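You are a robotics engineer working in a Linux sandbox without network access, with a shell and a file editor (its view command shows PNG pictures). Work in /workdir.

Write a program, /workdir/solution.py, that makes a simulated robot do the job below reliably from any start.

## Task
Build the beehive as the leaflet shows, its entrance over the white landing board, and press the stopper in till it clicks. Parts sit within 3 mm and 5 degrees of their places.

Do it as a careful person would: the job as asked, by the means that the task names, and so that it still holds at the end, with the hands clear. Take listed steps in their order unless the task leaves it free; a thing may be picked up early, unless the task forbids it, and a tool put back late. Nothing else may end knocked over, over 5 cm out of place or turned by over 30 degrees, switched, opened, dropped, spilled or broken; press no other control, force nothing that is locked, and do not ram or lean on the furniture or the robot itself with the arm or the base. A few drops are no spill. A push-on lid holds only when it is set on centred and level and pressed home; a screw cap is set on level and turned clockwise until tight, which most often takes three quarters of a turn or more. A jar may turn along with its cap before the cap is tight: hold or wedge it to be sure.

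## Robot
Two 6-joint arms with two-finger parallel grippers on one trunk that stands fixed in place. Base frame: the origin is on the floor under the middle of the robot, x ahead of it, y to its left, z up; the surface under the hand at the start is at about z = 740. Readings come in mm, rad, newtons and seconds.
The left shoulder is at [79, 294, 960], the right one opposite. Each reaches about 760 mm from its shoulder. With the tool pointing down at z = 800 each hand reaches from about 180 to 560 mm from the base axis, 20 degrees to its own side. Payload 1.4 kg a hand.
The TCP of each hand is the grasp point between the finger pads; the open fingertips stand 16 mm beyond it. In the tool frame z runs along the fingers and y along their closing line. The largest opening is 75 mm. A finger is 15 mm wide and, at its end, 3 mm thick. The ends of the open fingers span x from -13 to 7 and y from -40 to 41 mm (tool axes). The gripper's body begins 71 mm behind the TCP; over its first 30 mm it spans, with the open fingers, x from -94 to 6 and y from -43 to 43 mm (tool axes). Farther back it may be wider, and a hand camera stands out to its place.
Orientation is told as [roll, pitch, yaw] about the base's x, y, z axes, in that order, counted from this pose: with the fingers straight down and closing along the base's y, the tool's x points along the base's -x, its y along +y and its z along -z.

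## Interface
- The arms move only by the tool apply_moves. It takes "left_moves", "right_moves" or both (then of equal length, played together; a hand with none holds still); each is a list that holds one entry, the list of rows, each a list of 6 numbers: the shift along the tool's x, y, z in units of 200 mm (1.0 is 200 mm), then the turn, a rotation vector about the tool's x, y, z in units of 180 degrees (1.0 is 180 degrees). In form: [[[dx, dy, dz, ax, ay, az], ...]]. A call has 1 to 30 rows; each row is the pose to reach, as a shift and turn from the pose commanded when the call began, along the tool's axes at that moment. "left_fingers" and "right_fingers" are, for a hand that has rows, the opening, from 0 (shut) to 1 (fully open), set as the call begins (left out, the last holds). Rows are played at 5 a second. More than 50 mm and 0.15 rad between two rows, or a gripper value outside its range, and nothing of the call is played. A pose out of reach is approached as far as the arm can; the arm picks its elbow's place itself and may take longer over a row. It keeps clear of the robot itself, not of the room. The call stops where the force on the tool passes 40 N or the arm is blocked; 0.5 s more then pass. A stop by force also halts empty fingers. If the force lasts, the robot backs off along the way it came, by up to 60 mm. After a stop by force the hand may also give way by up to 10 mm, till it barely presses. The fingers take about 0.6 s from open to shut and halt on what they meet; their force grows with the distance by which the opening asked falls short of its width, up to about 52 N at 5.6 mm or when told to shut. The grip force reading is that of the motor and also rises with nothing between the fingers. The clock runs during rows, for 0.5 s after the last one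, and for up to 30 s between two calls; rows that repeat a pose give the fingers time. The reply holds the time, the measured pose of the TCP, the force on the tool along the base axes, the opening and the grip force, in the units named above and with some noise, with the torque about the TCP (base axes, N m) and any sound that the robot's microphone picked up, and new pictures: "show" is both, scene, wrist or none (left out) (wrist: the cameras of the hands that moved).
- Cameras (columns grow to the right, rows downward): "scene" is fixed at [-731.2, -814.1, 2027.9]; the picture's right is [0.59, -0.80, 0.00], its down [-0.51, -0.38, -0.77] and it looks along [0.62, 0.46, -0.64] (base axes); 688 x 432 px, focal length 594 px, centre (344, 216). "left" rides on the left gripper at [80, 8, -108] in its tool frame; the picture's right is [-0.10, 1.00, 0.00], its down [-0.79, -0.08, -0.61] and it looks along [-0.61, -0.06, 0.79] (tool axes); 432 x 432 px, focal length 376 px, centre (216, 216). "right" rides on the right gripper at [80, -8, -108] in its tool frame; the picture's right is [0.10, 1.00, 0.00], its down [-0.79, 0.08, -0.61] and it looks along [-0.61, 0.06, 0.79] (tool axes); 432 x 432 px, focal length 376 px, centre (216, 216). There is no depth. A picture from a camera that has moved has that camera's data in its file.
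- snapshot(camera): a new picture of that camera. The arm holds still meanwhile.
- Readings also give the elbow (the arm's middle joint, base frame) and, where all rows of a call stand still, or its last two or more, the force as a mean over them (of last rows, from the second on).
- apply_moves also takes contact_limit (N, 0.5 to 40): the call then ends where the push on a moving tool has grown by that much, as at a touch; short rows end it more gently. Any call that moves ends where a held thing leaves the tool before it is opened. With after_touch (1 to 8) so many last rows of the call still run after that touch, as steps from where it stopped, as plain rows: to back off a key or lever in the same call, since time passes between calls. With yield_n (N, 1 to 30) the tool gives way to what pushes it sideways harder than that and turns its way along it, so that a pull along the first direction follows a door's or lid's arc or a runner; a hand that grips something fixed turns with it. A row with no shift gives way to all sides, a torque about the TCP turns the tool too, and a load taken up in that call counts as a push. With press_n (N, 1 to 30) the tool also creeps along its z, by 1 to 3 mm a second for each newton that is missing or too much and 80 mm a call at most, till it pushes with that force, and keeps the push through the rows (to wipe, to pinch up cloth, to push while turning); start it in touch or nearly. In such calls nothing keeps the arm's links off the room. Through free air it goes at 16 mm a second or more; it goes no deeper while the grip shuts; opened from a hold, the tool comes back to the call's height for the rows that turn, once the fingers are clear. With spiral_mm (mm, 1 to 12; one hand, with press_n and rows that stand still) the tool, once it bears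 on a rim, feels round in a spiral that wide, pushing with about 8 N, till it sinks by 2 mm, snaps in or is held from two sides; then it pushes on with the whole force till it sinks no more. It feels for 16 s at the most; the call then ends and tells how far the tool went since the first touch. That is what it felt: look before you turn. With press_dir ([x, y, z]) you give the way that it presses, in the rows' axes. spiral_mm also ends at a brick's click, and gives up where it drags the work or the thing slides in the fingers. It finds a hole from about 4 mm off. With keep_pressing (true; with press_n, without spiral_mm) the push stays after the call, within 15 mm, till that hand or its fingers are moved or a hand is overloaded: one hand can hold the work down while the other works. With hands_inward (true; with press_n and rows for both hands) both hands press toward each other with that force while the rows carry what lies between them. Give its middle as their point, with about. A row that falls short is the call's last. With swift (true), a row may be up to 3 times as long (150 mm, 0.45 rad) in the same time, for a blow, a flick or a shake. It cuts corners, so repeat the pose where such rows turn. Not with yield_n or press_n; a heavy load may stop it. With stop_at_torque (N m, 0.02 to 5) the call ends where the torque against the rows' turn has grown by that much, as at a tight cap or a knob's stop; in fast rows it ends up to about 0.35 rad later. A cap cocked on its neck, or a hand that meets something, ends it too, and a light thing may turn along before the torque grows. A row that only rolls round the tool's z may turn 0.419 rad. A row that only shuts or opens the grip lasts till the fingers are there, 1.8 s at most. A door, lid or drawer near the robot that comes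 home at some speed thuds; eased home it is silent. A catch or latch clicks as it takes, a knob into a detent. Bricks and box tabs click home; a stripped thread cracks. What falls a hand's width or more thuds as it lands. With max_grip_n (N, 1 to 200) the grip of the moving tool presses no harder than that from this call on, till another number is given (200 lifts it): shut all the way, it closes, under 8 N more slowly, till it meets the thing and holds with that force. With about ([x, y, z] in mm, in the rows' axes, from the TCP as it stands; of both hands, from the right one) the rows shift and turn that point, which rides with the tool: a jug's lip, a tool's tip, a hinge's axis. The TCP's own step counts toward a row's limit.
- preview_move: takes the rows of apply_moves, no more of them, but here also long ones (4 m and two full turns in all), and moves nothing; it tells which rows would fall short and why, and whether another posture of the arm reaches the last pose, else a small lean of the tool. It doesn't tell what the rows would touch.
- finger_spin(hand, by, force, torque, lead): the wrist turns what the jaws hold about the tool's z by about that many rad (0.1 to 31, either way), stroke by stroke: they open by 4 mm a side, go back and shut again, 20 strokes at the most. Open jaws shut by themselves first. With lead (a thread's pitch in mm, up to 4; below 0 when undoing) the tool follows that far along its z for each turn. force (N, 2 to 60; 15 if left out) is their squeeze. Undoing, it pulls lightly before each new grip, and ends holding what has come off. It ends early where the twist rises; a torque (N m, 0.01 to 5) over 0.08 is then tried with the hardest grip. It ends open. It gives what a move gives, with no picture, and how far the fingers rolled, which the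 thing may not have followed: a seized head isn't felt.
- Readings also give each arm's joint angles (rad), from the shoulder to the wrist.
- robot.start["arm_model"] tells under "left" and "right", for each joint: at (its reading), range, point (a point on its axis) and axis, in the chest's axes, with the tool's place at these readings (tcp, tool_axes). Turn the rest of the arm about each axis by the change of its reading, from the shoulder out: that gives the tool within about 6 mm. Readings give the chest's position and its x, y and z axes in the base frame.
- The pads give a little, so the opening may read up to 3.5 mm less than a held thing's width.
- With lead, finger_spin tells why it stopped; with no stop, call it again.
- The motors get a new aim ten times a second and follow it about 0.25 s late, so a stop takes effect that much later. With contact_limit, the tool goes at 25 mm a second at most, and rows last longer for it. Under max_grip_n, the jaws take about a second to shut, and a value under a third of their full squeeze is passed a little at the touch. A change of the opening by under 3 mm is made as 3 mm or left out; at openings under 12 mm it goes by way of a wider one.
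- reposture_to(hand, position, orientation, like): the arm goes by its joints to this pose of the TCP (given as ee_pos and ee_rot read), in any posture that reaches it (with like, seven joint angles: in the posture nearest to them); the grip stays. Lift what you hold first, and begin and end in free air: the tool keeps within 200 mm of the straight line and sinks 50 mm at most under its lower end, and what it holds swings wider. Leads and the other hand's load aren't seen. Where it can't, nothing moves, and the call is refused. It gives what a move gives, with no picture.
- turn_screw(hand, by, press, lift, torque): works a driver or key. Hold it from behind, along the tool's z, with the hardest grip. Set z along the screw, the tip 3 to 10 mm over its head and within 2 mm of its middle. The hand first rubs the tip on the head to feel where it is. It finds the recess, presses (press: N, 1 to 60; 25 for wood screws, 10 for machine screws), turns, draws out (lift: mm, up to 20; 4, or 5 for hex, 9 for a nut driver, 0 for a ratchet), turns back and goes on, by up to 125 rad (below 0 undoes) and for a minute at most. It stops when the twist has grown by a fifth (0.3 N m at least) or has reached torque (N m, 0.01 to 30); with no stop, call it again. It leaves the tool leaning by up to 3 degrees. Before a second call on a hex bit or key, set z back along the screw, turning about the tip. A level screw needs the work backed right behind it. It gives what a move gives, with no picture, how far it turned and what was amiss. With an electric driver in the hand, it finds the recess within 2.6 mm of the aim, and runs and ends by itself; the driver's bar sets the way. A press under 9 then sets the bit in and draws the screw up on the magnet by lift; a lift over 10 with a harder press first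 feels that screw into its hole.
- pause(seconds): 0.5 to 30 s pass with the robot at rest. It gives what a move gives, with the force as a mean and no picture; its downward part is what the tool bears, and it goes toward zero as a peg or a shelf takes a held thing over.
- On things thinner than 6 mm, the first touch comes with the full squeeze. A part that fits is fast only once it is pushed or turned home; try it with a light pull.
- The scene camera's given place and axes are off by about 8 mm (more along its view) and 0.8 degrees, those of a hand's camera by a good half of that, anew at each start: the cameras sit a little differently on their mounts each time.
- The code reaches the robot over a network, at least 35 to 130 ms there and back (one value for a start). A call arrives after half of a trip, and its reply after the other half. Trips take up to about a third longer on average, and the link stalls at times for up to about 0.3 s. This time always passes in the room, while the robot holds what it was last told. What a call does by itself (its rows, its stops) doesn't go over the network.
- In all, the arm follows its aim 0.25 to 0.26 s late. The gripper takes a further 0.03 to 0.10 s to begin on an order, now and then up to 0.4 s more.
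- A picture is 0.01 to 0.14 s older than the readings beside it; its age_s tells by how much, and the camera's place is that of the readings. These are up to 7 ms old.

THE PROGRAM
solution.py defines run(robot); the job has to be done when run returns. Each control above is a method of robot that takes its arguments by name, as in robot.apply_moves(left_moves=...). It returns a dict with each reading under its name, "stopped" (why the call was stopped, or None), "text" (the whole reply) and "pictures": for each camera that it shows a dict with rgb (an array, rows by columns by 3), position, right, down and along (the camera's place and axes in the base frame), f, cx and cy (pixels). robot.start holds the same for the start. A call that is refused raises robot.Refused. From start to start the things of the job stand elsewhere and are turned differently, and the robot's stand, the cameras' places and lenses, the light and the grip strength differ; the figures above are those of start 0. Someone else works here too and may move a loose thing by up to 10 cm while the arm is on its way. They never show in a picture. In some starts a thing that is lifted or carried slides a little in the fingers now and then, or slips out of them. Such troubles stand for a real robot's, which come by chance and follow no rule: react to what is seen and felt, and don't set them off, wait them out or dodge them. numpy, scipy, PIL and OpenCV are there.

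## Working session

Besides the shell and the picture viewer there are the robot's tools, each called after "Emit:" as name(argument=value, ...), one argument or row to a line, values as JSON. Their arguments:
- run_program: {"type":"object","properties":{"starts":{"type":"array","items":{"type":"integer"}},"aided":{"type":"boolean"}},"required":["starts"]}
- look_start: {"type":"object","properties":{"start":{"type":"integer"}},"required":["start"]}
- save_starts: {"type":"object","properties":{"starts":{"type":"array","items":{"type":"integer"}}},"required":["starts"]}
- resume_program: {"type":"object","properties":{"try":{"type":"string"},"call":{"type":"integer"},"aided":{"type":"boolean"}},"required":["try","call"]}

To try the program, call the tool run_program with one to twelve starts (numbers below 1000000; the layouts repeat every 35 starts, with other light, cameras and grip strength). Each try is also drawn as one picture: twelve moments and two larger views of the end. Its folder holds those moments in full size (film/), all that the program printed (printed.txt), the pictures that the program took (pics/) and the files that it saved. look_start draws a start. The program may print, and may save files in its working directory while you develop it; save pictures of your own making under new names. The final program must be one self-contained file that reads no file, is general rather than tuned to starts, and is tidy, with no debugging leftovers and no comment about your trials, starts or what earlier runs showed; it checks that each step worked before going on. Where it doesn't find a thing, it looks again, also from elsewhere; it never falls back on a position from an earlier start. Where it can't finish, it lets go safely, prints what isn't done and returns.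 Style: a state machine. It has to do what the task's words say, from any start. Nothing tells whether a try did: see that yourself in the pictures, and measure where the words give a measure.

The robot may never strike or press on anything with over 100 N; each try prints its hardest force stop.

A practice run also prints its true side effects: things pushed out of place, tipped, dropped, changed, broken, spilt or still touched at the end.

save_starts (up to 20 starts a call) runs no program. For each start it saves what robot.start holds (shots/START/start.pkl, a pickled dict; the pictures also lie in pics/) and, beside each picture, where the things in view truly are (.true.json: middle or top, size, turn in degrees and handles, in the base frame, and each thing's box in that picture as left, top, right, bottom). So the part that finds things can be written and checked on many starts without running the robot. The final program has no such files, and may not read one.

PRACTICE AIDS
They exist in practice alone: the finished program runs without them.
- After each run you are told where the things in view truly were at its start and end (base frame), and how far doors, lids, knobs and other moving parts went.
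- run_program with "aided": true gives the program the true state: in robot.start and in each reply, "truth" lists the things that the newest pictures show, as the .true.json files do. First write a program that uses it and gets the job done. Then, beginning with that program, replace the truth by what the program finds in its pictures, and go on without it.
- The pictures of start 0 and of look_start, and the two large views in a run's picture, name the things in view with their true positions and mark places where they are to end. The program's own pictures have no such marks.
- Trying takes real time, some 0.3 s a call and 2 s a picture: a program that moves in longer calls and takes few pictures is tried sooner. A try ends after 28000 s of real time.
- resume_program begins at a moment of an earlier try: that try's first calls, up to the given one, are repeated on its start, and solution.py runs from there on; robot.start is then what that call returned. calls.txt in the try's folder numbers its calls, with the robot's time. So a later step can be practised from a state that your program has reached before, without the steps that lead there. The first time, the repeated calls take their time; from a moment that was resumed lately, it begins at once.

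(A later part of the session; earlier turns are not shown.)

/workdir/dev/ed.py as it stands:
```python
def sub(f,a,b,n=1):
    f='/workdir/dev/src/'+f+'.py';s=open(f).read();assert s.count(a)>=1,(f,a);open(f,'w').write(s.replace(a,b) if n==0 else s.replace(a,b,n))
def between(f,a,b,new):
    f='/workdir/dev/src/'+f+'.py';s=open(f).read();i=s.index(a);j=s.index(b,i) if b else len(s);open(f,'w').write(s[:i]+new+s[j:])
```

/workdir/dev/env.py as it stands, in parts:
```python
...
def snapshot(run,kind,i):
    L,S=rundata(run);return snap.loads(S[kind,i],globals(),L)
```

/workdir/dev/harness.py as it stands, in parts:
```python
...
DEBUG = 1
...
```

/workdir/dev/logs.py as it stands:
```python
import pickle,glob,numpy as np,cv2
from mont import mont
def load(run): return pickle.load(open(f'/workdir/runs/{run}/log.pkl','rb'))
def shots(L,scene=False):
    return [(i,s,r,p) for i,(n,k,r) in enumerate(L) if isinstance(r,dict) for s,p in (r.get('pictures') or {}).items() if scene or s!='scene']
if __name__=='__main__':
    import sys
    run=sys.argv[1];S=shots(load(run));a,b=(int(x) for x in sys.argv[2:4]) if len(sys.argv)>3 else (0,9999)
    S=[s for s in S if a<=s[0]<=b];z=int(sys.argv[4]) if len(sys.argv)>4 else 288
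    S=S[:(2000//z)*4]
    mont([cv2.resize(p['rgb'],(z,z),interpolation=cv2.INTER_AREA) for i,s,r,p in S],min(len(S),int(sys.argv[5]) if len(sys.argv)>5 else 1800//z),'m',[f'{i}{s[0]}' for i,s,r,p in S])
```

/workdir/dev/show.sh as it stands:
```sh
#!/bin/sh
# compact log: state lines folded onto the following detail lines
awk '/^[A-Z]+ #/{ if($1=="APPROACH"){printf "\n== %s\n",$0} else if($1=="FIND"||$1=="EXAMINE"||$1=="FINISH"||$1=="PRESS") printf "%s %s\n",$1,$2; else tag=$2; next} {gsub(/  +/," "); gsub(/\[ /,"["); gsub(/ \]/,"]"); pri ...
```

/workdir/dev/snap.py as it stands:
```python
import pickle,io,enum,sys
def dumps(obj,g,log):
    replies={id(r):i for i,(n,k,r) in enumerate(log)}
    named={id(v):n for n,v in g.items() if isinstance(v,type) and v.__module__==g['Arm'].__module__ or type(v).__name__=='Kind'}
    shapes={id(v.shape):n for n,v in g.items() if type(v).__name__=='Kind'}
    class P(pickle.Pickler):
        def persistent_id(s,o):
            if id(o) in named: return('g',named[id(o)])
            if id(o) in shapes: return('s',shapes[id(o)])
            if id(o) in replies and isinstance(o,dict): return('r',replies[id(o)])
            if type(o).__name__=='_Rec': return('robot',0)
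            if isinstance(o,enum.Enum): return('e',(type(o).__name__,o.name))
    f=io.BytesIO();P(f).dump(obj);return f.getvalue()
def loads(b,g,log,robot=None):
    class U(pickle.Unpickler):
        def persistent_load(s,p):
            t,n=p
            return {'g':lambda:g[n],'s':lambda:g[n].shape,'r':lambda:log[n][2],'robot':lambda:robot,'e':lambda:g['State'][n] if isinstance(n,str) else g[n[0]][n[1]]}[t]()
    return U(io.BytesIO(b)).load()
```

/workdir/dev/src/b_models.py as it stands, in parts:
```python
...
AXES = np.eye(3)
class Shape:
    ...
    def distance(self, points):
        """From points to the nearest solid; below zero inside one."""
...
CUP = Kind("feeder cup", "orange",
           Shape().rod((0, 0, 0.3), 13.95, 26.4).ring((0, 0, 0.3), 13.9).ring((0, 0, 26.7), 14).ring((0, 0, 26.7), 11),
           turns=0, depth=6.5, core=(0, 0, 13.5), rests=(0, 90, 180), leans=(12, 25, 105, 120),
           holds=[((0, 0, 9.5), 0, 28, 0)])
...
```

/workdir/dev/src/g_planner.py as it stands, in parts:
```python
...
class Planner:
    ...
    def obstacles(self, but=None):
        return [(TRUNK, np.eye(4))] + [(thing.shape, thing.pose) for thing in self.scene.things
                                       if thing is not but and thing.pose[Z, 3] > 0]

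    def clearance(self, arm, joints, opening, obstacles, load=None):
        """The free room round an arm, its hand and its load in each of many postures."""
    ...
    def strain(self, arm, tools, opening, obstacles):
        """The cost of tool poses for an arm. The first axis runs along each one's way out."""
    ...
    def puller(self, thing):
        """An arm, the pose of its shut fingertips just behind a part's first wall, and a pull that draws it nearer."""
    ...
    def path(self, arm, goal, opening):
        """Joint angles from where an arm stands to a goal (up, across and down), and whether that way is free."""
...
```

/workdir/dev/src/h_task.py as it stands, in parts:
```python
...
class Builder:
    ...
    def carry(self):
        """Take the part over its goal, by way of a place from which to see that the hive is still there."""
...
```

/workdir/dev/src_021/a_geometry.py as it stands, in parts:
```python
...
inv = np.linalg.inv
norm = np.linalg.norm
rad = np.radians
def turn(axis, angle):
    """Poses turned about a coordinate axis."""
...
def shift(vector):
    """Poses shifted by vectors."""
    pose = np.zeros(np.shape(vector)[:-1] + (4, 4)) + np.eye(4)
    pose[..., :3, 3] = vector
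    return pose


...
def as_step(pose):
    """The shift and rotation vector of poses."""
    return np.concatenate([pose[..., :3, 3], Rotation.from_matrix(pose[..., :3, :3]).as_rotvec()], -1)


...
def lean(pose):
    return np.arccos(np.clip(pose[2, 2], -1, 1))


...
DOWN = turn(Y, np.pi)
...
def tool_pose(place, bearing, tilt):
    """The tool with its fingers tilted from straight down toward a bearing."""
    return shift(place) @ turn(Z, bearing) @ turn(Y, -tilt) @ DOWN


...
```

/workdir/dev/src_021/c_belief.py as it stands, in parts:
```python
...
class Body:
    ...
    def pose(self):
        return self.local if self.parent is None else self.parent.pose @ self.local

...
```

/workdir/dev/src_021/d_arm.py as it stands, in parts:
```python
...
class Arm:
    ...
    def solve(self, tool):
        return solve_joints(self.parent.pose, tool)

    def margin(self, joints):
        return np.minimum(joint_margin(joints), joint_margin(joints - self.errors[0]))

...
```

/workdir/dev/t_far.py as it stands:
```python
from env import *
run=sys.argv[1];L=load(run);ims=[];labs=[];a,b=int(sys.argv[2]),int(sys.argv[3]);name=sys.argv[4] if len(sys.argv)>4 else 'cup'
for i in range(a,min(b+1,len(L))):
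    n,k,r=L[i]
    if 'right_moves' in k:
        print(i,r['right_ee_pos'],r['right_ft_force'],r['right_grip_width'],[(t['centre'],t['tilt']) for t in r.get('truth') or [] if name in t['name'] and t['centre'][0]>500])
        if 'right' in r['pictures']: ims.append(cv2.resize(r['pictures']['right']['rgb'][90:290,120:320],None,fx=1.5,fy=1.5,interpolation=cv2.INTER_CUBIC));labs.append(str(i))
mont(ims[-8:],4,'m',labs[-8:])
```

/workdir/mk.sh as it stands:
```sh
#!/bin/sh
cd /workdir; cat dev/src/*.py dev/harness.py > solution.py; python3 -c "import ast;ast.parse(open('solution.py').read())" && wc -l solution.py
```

Emit:
resume_program(
  try="021_start21",
  call=175,
  aided=true,
)

```text
start 21: the program ran to its end; ended at 473 s after 5 calls; force stops 0; side effects: none; picture: runs/027_start21/film.png
truly, at the start (base frame, mm): hive floor middle [462.0, 112.0, 759.0], turned -91.0 degrees; yellow nest box middle [337.0, 314.0, 770.0], turned 157.0 degrees; entrance spout middle [468.0, -371.0, 753.0], turned 172.0 degrees; brood divider middle [346.0, -140.0, 752.0], turned -9.0 degrees; green brood box middle [540.0, 292.0, 770.0], turned -92.0 degrees; blue honey box middle [514.0, 580.0, 763.0], turned 20.0 degrees; feeder cup middle [249.0, 71.0, 753.0], turned 20.0 degrees; feeder cup middle [788.0, -148.0, 753.0], turned -38.0 degrees; red hive roof middle [545.0, -123.0, 758.0], turned -86.0 degrees; vent stopper middle [417.0, -234.0, 753.0], turned 12.0 degrees; stopper holder middle [470.0, -295.0, 748.0], turned -90.0 degrees
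truly, at the end (base frame, mm): hive floor middle [462.0, 112.0, 759.0], turned -91.0 degrees; yellow nest box middle [477.0, 112.0, 798.0], turned -91.0 degrees; entrance spout middle [406.0, 113.0, 791.0], turned -91.0 degrees; brood divider middle [478.0, 112.0, 822.0], turned 89.0 degrees; green brood box middle [477.0, 112.0, 848.0], turned -91.0 degrees; blue honey box middle [477.0, 112.0, 891.0], turned -91.0 degrees; feeder cup middle [249.0, 71.0, 753.0], turned 20.0 degrees; feeder cup middle [788.0, -148.0, 753.0], turned -38.0 degrees; red hive roof middle [545.0, -123.0, 758.0], turned -86.0 degrees; vent stopper middle [417.0, -234.0, 753.0], turned 12.0 degrees; stopper holder middle [470.0, -295.0, 748.0], turned -90.0 degrees; sealed honey jar middle [825.0, -380.0, 785.0], turned -90.0 degrees; sealed honey jar middle [810.0, -470.0, 785.0], turned -75.0 degrees; leaflet middle [789.0, 135.0, 873.0], turned -96.0 degrees
<run_path>.SystemExit_
real 10 cpu 2 sim 473.1 calls 181 pics 98
```

```bash
cd /workdir/dev; ./show.sh 027_start21 | head -10 | cut -c1-170; python3 t_far.py 027_start21 178 192
```

```text
resumed /workdir/runs/021_start21 175 0.9
#175 check ['S'] [-0.7 0.2 -0. 0. -0. -0.3] | true [0. 0. 0.] yaw 0 tilt 0
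FIND #175
FIND #178
FIND #179
#180Traceback (most recent call last):
 File "solution.py", line 2175, in run
 if got: got[0].run(got[1])
 ~~~~~~~~~~^^^^^^^^
 File "solution.py", line 1690, in run
178 [666.3, -189.7, 845.4] [-7.6, -1.3, 0.7] 75.1 [([788.0, -148.0, 753.0], 0)]
179 [657.9, -187.2, 837.3] [8.2, 1.6, -1.3] 75.1 [([788.0, -148.0, 753.0], 0)]
180 [658.4, -187.8, 838.1] [4.9, 1.5, -1.5] 75.1 [([788.0, -148.0, 753.0], 0)]
```

View /workdir/pics/m.png

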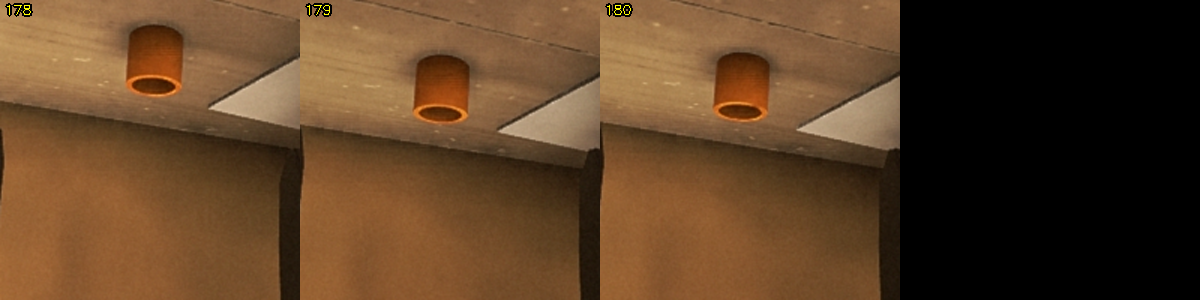

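```bash
cd /workdir/dev; python3 - <<'E'
from env import *
for run,i in (('027_start21',179),('026_start21',184)):
    b,st=snapshot(run,'state',i);p=b.part;arm=b.scene.arms[1];pl=b.planner
    print(p.pose[:3,3],arm.parent.pose[:3,3],arm.errors[0], as_step(arm.parent.pose)[3:])
    c=p.pose[:3,3];bearing=np.arctan2(*(c-arm.root[:3,3])[1::-1])
    for e in (12,15,17):
      for roll in (80,90,-80,-90):
        spot=c+(0,0,25)+e*turn(Z,bearing)[:3,0]
        tl=np.arange(60,78,2)
        tools=np.array([tool_pose(spot,bearing,rad(t))@turn(Z,rad(roll))@shift([-1,0,-16]) for t in tl])
        j=arm.solve(tools);print(e,roll,arm.margin(j),pl.clearance(arm,j,0,pl.obstacles(p)).round())
print(load('021_start21')[0][2]['arm_model']['right'])
E
```

```text
[ 788.21 -147.68  740.  ] [  51.95 -296.11  956.81] [-0.    0.   -0.01 -0.01 -0.01 -0.  ] [-0.   -0.01 -0.  ]
12 80 [-0.21 -0.21 -0.21 -0.21 -0.21 -0.18 -0.06 -0.01  0.01] [23. 22. 18. 14. 11.  7.  4.  0. -3.]
12 90 [-0.21 -0.21 -0.21 -0.21 -0.21 -0.08 -0.02 -0.    0.  ] [24. 22. 18. 14. 11.  7.  4.  1. -3.]
12 -80 [-0.21 -0.21 -0.21 -0.21 -0.21 -0.1  -0.02  0.02  0.03] [  1.  -0.  -2.  -4.  -7.  -8.  -9. -10. -10.]
12 -90 [-0.21 -0.21 -0.21 -0.21 -0.13 -0.03  0.01  0.03  0.03] [ 1. -1. -4. -6. -8. -8. -8. -8. -8.]
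15 80 [-0.21 -0.21 -0.21 -0.21 -0.21 -0.21 -0.21 -0.21 -0.16] [23. 22. 19. 15. 11.  8.  4.  0. -3.]
15 90 [-0.21 -0.21 -0.21 -0.21 -0.21 -0.21 -0.21 -0.21 -0.18] [24. 22. 19. 15. 11.  8.  4.  1. -3.]
15 -80 [-0.21 -0.21 -0.21 -0.21 -0.21 -0.21 -0.21 -0.13 -0.09] [  1.  -0.  -2.  -4.  -7.  -9. -11. -11. -11.]
15 -90 [-0.21 -0.21 -0.21 -0.21 -0.21 -0.21 -0.17 -0.1  -0.09] [ 1. -1. -4. -6. -8. -9. -9. -9. -9.]
17 80 [-0.21 -0.21 -0.21 -0.21 -0.21 -0.21 -0.21 -0.21 -0.21] [23. 22. 19. 15. 12.  8.  4.  1. -3.]
17 90 [-0.21 -0.21 -0.21 -0.21 -0.21 -0.21 -0.21 -0.21 -0.21] [24. 23. 19. 15. 12.  8.  5.  1. -2.]
17 -80 [-0.21 -0.21 -0.21 -0.21 -0.21 -0.21 -0.21 -0.21 -0.21] [  1.  -0.  -2.  -4.  -7.  -9. -11. -11. -11.]
17 -90 [-0.21 -0.21 -0.21 -0.21 -0.21 -0.21 -0.21 -0.21 -0.21] [ 1. -1. -4. -6. -8. -9. -9. -9. -9.]
[ 786.01 -147.76  739.96] [  51.98 -295.99  956.61] [-0.    0.   -0.01 -0.01 -0.01 -0.  ] [-0.   -0.01 -0.  ]
12 80 [-0.21 -0.21 -0.21 -0.21 -0.14 -0.02  0.03  0.06  0.07] [23. 21. 18. 14. 10.  7.  4.  0. -3.]
12 90 [-0.21 -0.21 -0.21 -0.21 -0.04  0.02  0.05  0.07  0.07] [23. 22. 18. 14. 11.  7.  4.  1. -3.]
12 -80 [-0.21 -0.21 -0.21 -0.21 -0.08  0.01  0.05  0.08  0.1 ] [ 1. -0. -2. -4. -6. -6. -7. -8. -8.]
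12 -90 [-0.21 -0.21 -0.21 -0.1  -0.01  0.04  0.08  0.09  0.09] [ 1. -1. -5. -6. -6. -6. -7. -7. -8.]
15 80 [-0.21 -0.21 -0.21 -0.21 -0.21 -0.21 -0.1  -0.04 -0.02] [23. 22. 18. 14. 11.  7.  4.  0. -3.]
15 90 [-0.21 -0.21 -0.21 -0.21 -0.21 -0.13 -0.06 -0.03 -0.02] [24. 22. 18. 15. 11.  7.  4.  1. -3.]
15 -80 [-0.21 -0.21 -0.21 -0.21 -0.21 -0.16 -0.05 -0.01  0.01] [  1.  -0.  -2.  -4.  -7.  -9.  -9. -10. -10.]
15 -90 [-0.21 -0.21 -0.21 -0.21 -0.21 -0.07 -0.02  0.    0.01] [ 1. -1. -5. -6. -8. -9. -9. -9. -9.]
17 80 [-0.21 -0.21 -0.21 -0.21 -0.21 -0.21 -0.21 -0.21 -0.13] [23. 22. 18. 15. 11.  7.  4.  0. -3.]
17 90 [-0.21 -0.21 -0.21 -0.21 -0.21 -0.21 -0.21 -0.16 -0.14] [24. 22. 19. 15. 11.  8.  4.  1. -3.]
17 -80 [-0.21 -0.21 -0.21 -0.21 -0.21 -0.21 -0.21 -0.11 -0.07] [  1.  -0.  -2.  -4.  -7.  -9. -11. -11. -11.]
17 -90 [-0.21 -0.21 -0.21 -0.21 -0.21 -0.21 -0.13 -0.09 -0.08] [  1.  -1.  -4.  -6.  -8. -10. -10.  -9.  -9.]
{'at': [0.5798, 0.33667, 0.0, 1.48789, 1.30743, 1.55875, 0.57805], 'range': [[-2.58309, 3.01942], [-1.53589, 2.05949], [0.0, 0.0], [0.03491, 3.05433], [-1.53589, 1.53589], [0.03491, 3.10669], [-2.05949, 2.05949]], 'point': [[60.0, -300.0, -40.9], [76.7, -289.0, 0.0], [76.7, -289.0, 0.0], [149.7, -241.2, 249.2], [360.7, -103.0, 245.8], [394.3, -81.0, 172.1], [361.3, -102.1, 136.5]], 'axis': [[0.0, 0.0, 1.0], [-0.5479, 0.8366, 0.0], [0.0, 0.0, 0.0], [-0.5479, 0.8366, 0.0], [-0.5479, 0.8366, 0.0], [-0.8365, -0.5479, -0.0096], [0.0014, 0.0154, -0.9999]], 'slides': [False, False, False, False, False, False, False], 'tcp': [317.5, -100.2, 5.4], 'tool_axes': [[-1.0, -0.0018, -0.0015], [-0.0018, 0.9999, 0.0154], [0.0014, 0.0154, -0.9999]]}
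```

```bash
cd /workdir/dev; python3 - <<'E'
from ed import *
between('g_planner','    def puller(','    def path(','''    def puller(self, thing):
        """An arm, the pose of its shut fingertips behind a part's first wall, and a pull that draws it nearer."""
        corners, obstacles = carry(thing.pose, np.vstack(thing.shape.hulls)), self.obstacles(thing)
        middle = np.r_[corners[:, :2].mean(0), corners[:, Z].max() - 2]
        arm = min(self.scene.arms, key=lambda arm: norm(arm.root[:3, 3] - middle))
        bearing = np.arctan2(*(middle - arm.root[:3, 3])[1::-1])
        ray = carry(shift(middle) @ turn(Z, bearing), np.outer(np.arange(-110, 110), AXES[X]))
        inside = thing.shape.distance(carry(inv(thing.pose), ray)) < 0
        walls, choices = np.flatnonzero(inside[:-1] & ~inside[1:]), [(np.inf, None, None)]
        for wall, beyond in itertools.product(walls[:1], (4, 0, -3, -6, -9)):
            tools = np.array([tool_pose(ray[wall + beyond], bearing, tilt) @ turn(Z, roll) @ shift([-1, 0, -16])
                              for tilt in rad(np.arange(0, 76, 2)) for roll in rad([0, -45, 45, -85, 85])])
            for length, aside in itertools.product((70, 40), rad([0, -25, 25])):
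                pull = -length * turn(Z, bearing + aside)[:3, X]
                swept = np.vstack([corners + pull / 2, corners + pull])
                if min(shape.distance(carry(inv(pose), swept)).min() for shape, pose in obstacles) > 6:
                    ways = shift(np.array([0 * pull, pull / 2, pull, 35 * AXES[Z], pull + 35 * AXES[Z]]))
                    costs = self.strain(arm, ways[:, None] @ tools, 0, obstacles) + 4 * tools[:, Z, Z]
                    choices.append((costs.min() + abs(aside) - length / 40 - beyond / 2, tools[costs.argmin()], pull))
        cost, tool, pull = min(choices, key=lambda choice: choice[0])
        DEBUG and tool is not None and print('  puller cost %.1f tilt %.0f' % (cost, np.degrees(lean(tool @ DOWN))), arm.solve(tool) * 57.3, pull, (tool @ shift([1, 0, 16]))[:3, 3] - middle)
        return (arm, tool, pull) if np.isfinite(cost) else (None, None, None)

''')
E
python3 - <<'E'
from env import *
import env,time;env.DEBUG=1
for run,i in (('027_start21',175),('027_start21',179),('026_start21',184)):
    b,st=snapshot(run,'state',i);t=time.time()
    if i==175: b.part=[t for t in b.scene.things if t.kind is CUP and t.pose[0,3]>600][0]
    print(b.part.pose[:3,3],b.planner.puller(b.part)[0],time.time()-t)
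E
echo "APPROACH 180" > stop.txt; cd ..; ./mk.sh
```

```text
  puller cost 3.1 tilt 72 [   6.82   94.93  -59.55 -106.65    4.67  -83.69] [-56.15 -41.8   -0.  ] [3.92 0.81 0.  ]
[ 792.73 -148.67  739.98] <env.Arm object at 0x7ffb6d806850> 0.10953140258789062
  puller cost 1.3 tilt 72 [   6.96   94.1   -57.78 -107.56    4.69  -83.71] [-56.04 -41.95  -0.  ] [6.85 1.43 0.  ]
[ 788.21 -147.68  740.  ] <env.Arm object at 0x7ffb6d802780> 0.19911432266235352
  puller cost 0.0 tilt 72 [   6.99   94.6   -58.83 -106.99    4.69  -83.73] [-56.02 -41.97  -0.  ] [9.79 2.05 0.  ]
[ 786.01 -147.76  739.96] <env.Arm object at 0x7ffb6d531010> 0.26438403129577637
2201 solution.py
```

Emit:
resume_program(
  try="021_start21",
  call=175,
  aided=true,
)

```text
start 21: the program ran to its end; ended at 489 s after 12 calls; force stops 0; side effects: none; picture: runs/028_start21/film.png
truly, at the start (base frame, mm): hive floor middle [462.0, 112.0, 759.0], turned -91.0 degrees; yellow nest box middle [337.0, 314.0, 770.0], turned 157.0 degrees; entrance spout middle [468.0, -371.0, 753.0], turned 172.0 degrees; brood divider middle [346.0, -140.0, 752.0], turned -9.0 degrees; green brood box middle [540.0, 292.0, 770.0], turned -92.0 degrees; blue honey box middle [514.0, 580.0, 763.0], turned 20.0 degrees; feeder cup middle [249.0, 71.0, 753.0], turned 20.0 degrees; feeder cup middle [788.0, -148.0, 753.0], turned -38.0 degrees; red hive roof middle [545.0, -123.0, 758.0], turned -86.0 degrees; vent stopper middle [417.0, -234.0, 753.0], turned 12.0 degrees; stopper holder middle [470.0, -295.0, 748.0], turned -90.0 degrees
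truly, at the end (base frame, mm): hive floor middle [462.0, 112.0, 759.0], turned -91.0 degrees; yellow nest box middle [477.0, 112.0, 798.0], turned -91.0 degrees; entrance spout middle [406.0, 113.0, 791.0], turned -91.0 degrees; brood divider middle [478.0, 112.0, 822.0], turned 89.0 degrees; green brood box middle [477.0, 112.0, 848.0], turned -91.0 degrees; blue honey box middle [477.0, 112.0, 891.0], turned -91.0 degrees; feeder cup middle [249.0, 71.0, 753.0], turned 20.0 degrees; feeder cup middle [760.0, -168.0, 754.0], turned -60.0 degrees; red hive roof middle [545.0, -123.0, 758.0], turned -86.0 degrees; vent stopper middle [417.0, -234.0, 753.0], turned 12.0 degrees; sealed honey jar middle [825.0, -380.0, 785.0], turned -90.0 degrees; stopper holder middle [470.0, -295.0, 748.0], turned -90.0 degrees; sealed honey jar middle [810.0, -470.0, 785.0], turned -75.0 degrees; leaflet middle [789.0, 135.0, 873.0], turned -96.0 degrees
<run_path>.SystemExit_
real 24 cpu 2 sim 489.1 calls 188 pics 103
```

```bash
cd /workdir/dev; ./show.sh 028_start21 | head -16 | cut -c1-170; python3 t_far.py 028_start21 178 188
```

```text
resumed /workdir/runs/021_start21 175 0.9
#175 check ['S'] [-0.7 0.2 -0. 0. -0. -0.3] | true [0. 0. 0.] yaw 0 tilt 0
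#175 puller cost 3.1 tilt 72 [6.8 94.9 -59.6 -106.6 4.7 -83.7] [-56.1 -41.8 -0.] [3.9 0.8 0.]
 seen [-6.7 -1.1 -0.]
 seen [-6.5 -1.1 -0.]
 ELSEWHERE call 184 feeder cup [771.0, -162.0, 755.0] -61.0 86 was [[791.0, -147.0, 753.0]]
 ELSEWHERE call 185 feeder cup [760.0, -168.0, 754.0] -60.0 90 was [[771.0, -162.0, 755.0]]
#187 plan cost 3.6 left tilt 18 hold 0 to seat

== APPROACH #187 t=489 feeder cup
Traceback (most recent call last):
 File "solution.py", line 2175, in run
 if got: got[0].run(got[1])
 ~~~~~~~~~~^^^^^^^^
 File "solution.py", line 1690, in run
 DEBUG and TRACE(self, state)
178 [790.1, -153.3, 808.5] [-9.7, -1.4, 2.8] 0.0 [([788.0, -148.0, 753.0], 0)]
179 [780.9, -151.9, 782.9] [-4.1, -0.2, 3.2] 0.0 [([788.0, -148.0, 753.0], 0)]
180 [782.0, -152.3, 784.7] [-14.0, -1.0, 4.6] 0.0 [([788.0, -148.0, 753.0], 0)]
181 [783.4, -153.5, 779.3] [-14.5, -1.6, 5.9] 0.0 [([788.0, -148.0, 753.0], 0)]
182 [782.0, -153.6, 783.7] [-13.8, -1.1, 4.5] 0.0 [([788.0, -148.0, 753.0], 0)]
183 [781.6, -153.8, 769.1] [-9.2, -0.7, 6.9] 0.0 [([791.0, -147.0, 753.0], 0)]
184 [759.1, -168.8, 756.1] [9.0, 1.8, -3.9] 0.0 [([771.0, -162.0, 755.0], 86)]
185 [740.1, -183.1, 754.7] [6.7, 0.8, -4.0] 0.0 [([760.0, -168.0, 754.0], 90)]
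186 [720.1, -197.5, 754.7] [9.0, 1.5, -5.5] 0.0 [([760.0, -168.0, 754.0], 90)]
187 [721.9, -197.1, 794.2] [6.3, 0.5, -4.9] 0.0 [([760.0, -168.0, 754.0], 90)]
```

View /workdir/pics/m.png

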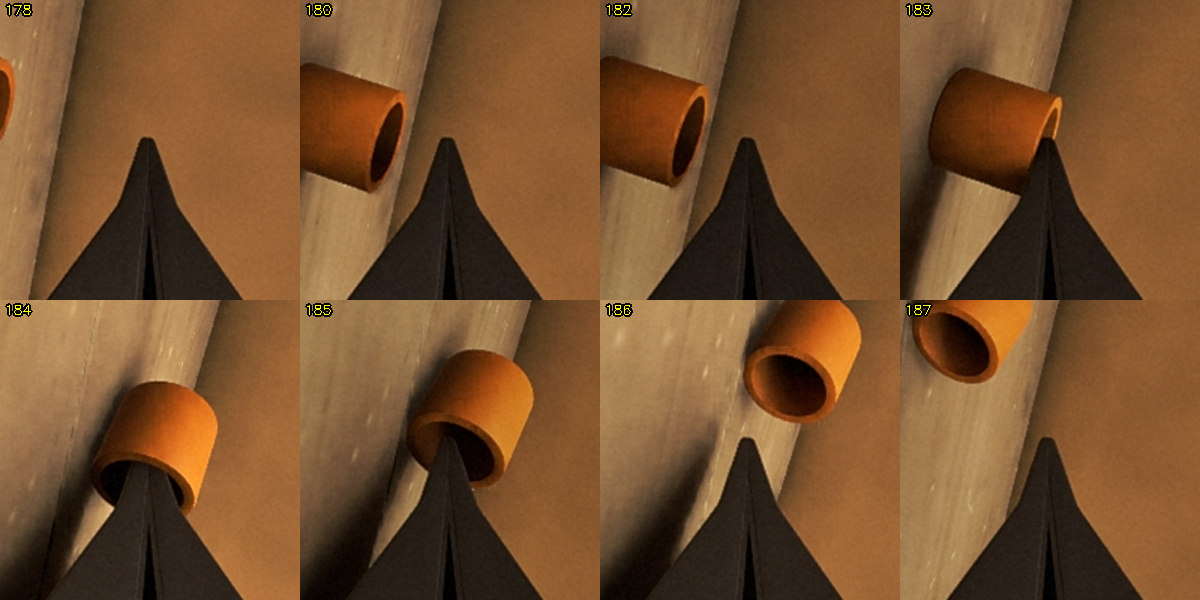

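```bash
cd /workdir; cat mk.sh; wc -l dev/src/*.py dev/harness.py; cat dev/stop.txt; cat dev/resume.txt; ls runs | tail -12
```

```text
#!/bin/sh
cd /workdir; cat dev/src/*.py dev/harness.py > solution.py; python3 -c "import ast;ast.parse(open('solution.py').read())" && wc -l solution.py
   181 dev/src/a_geometry.py
   251 dev/src/b_models.py
    96 dev/src/c_belief.py
   185 dev/src/d_arm.py
   225 dev/src/e_vision.py
   399 dev/src/f_scene.py
   301 dev/src/g_planner.py
   479 dev/src/h_task.py
    84 dev/harness.py
  2201 total
APPROACH 180
021_start21
021_start26
021_start7
020_start3
021_start31
021_start32
021_start33
021_start34
021_start7
022_start21
023_start26
024_start21
025_start21
026_start21
027_start21
028_start21
```

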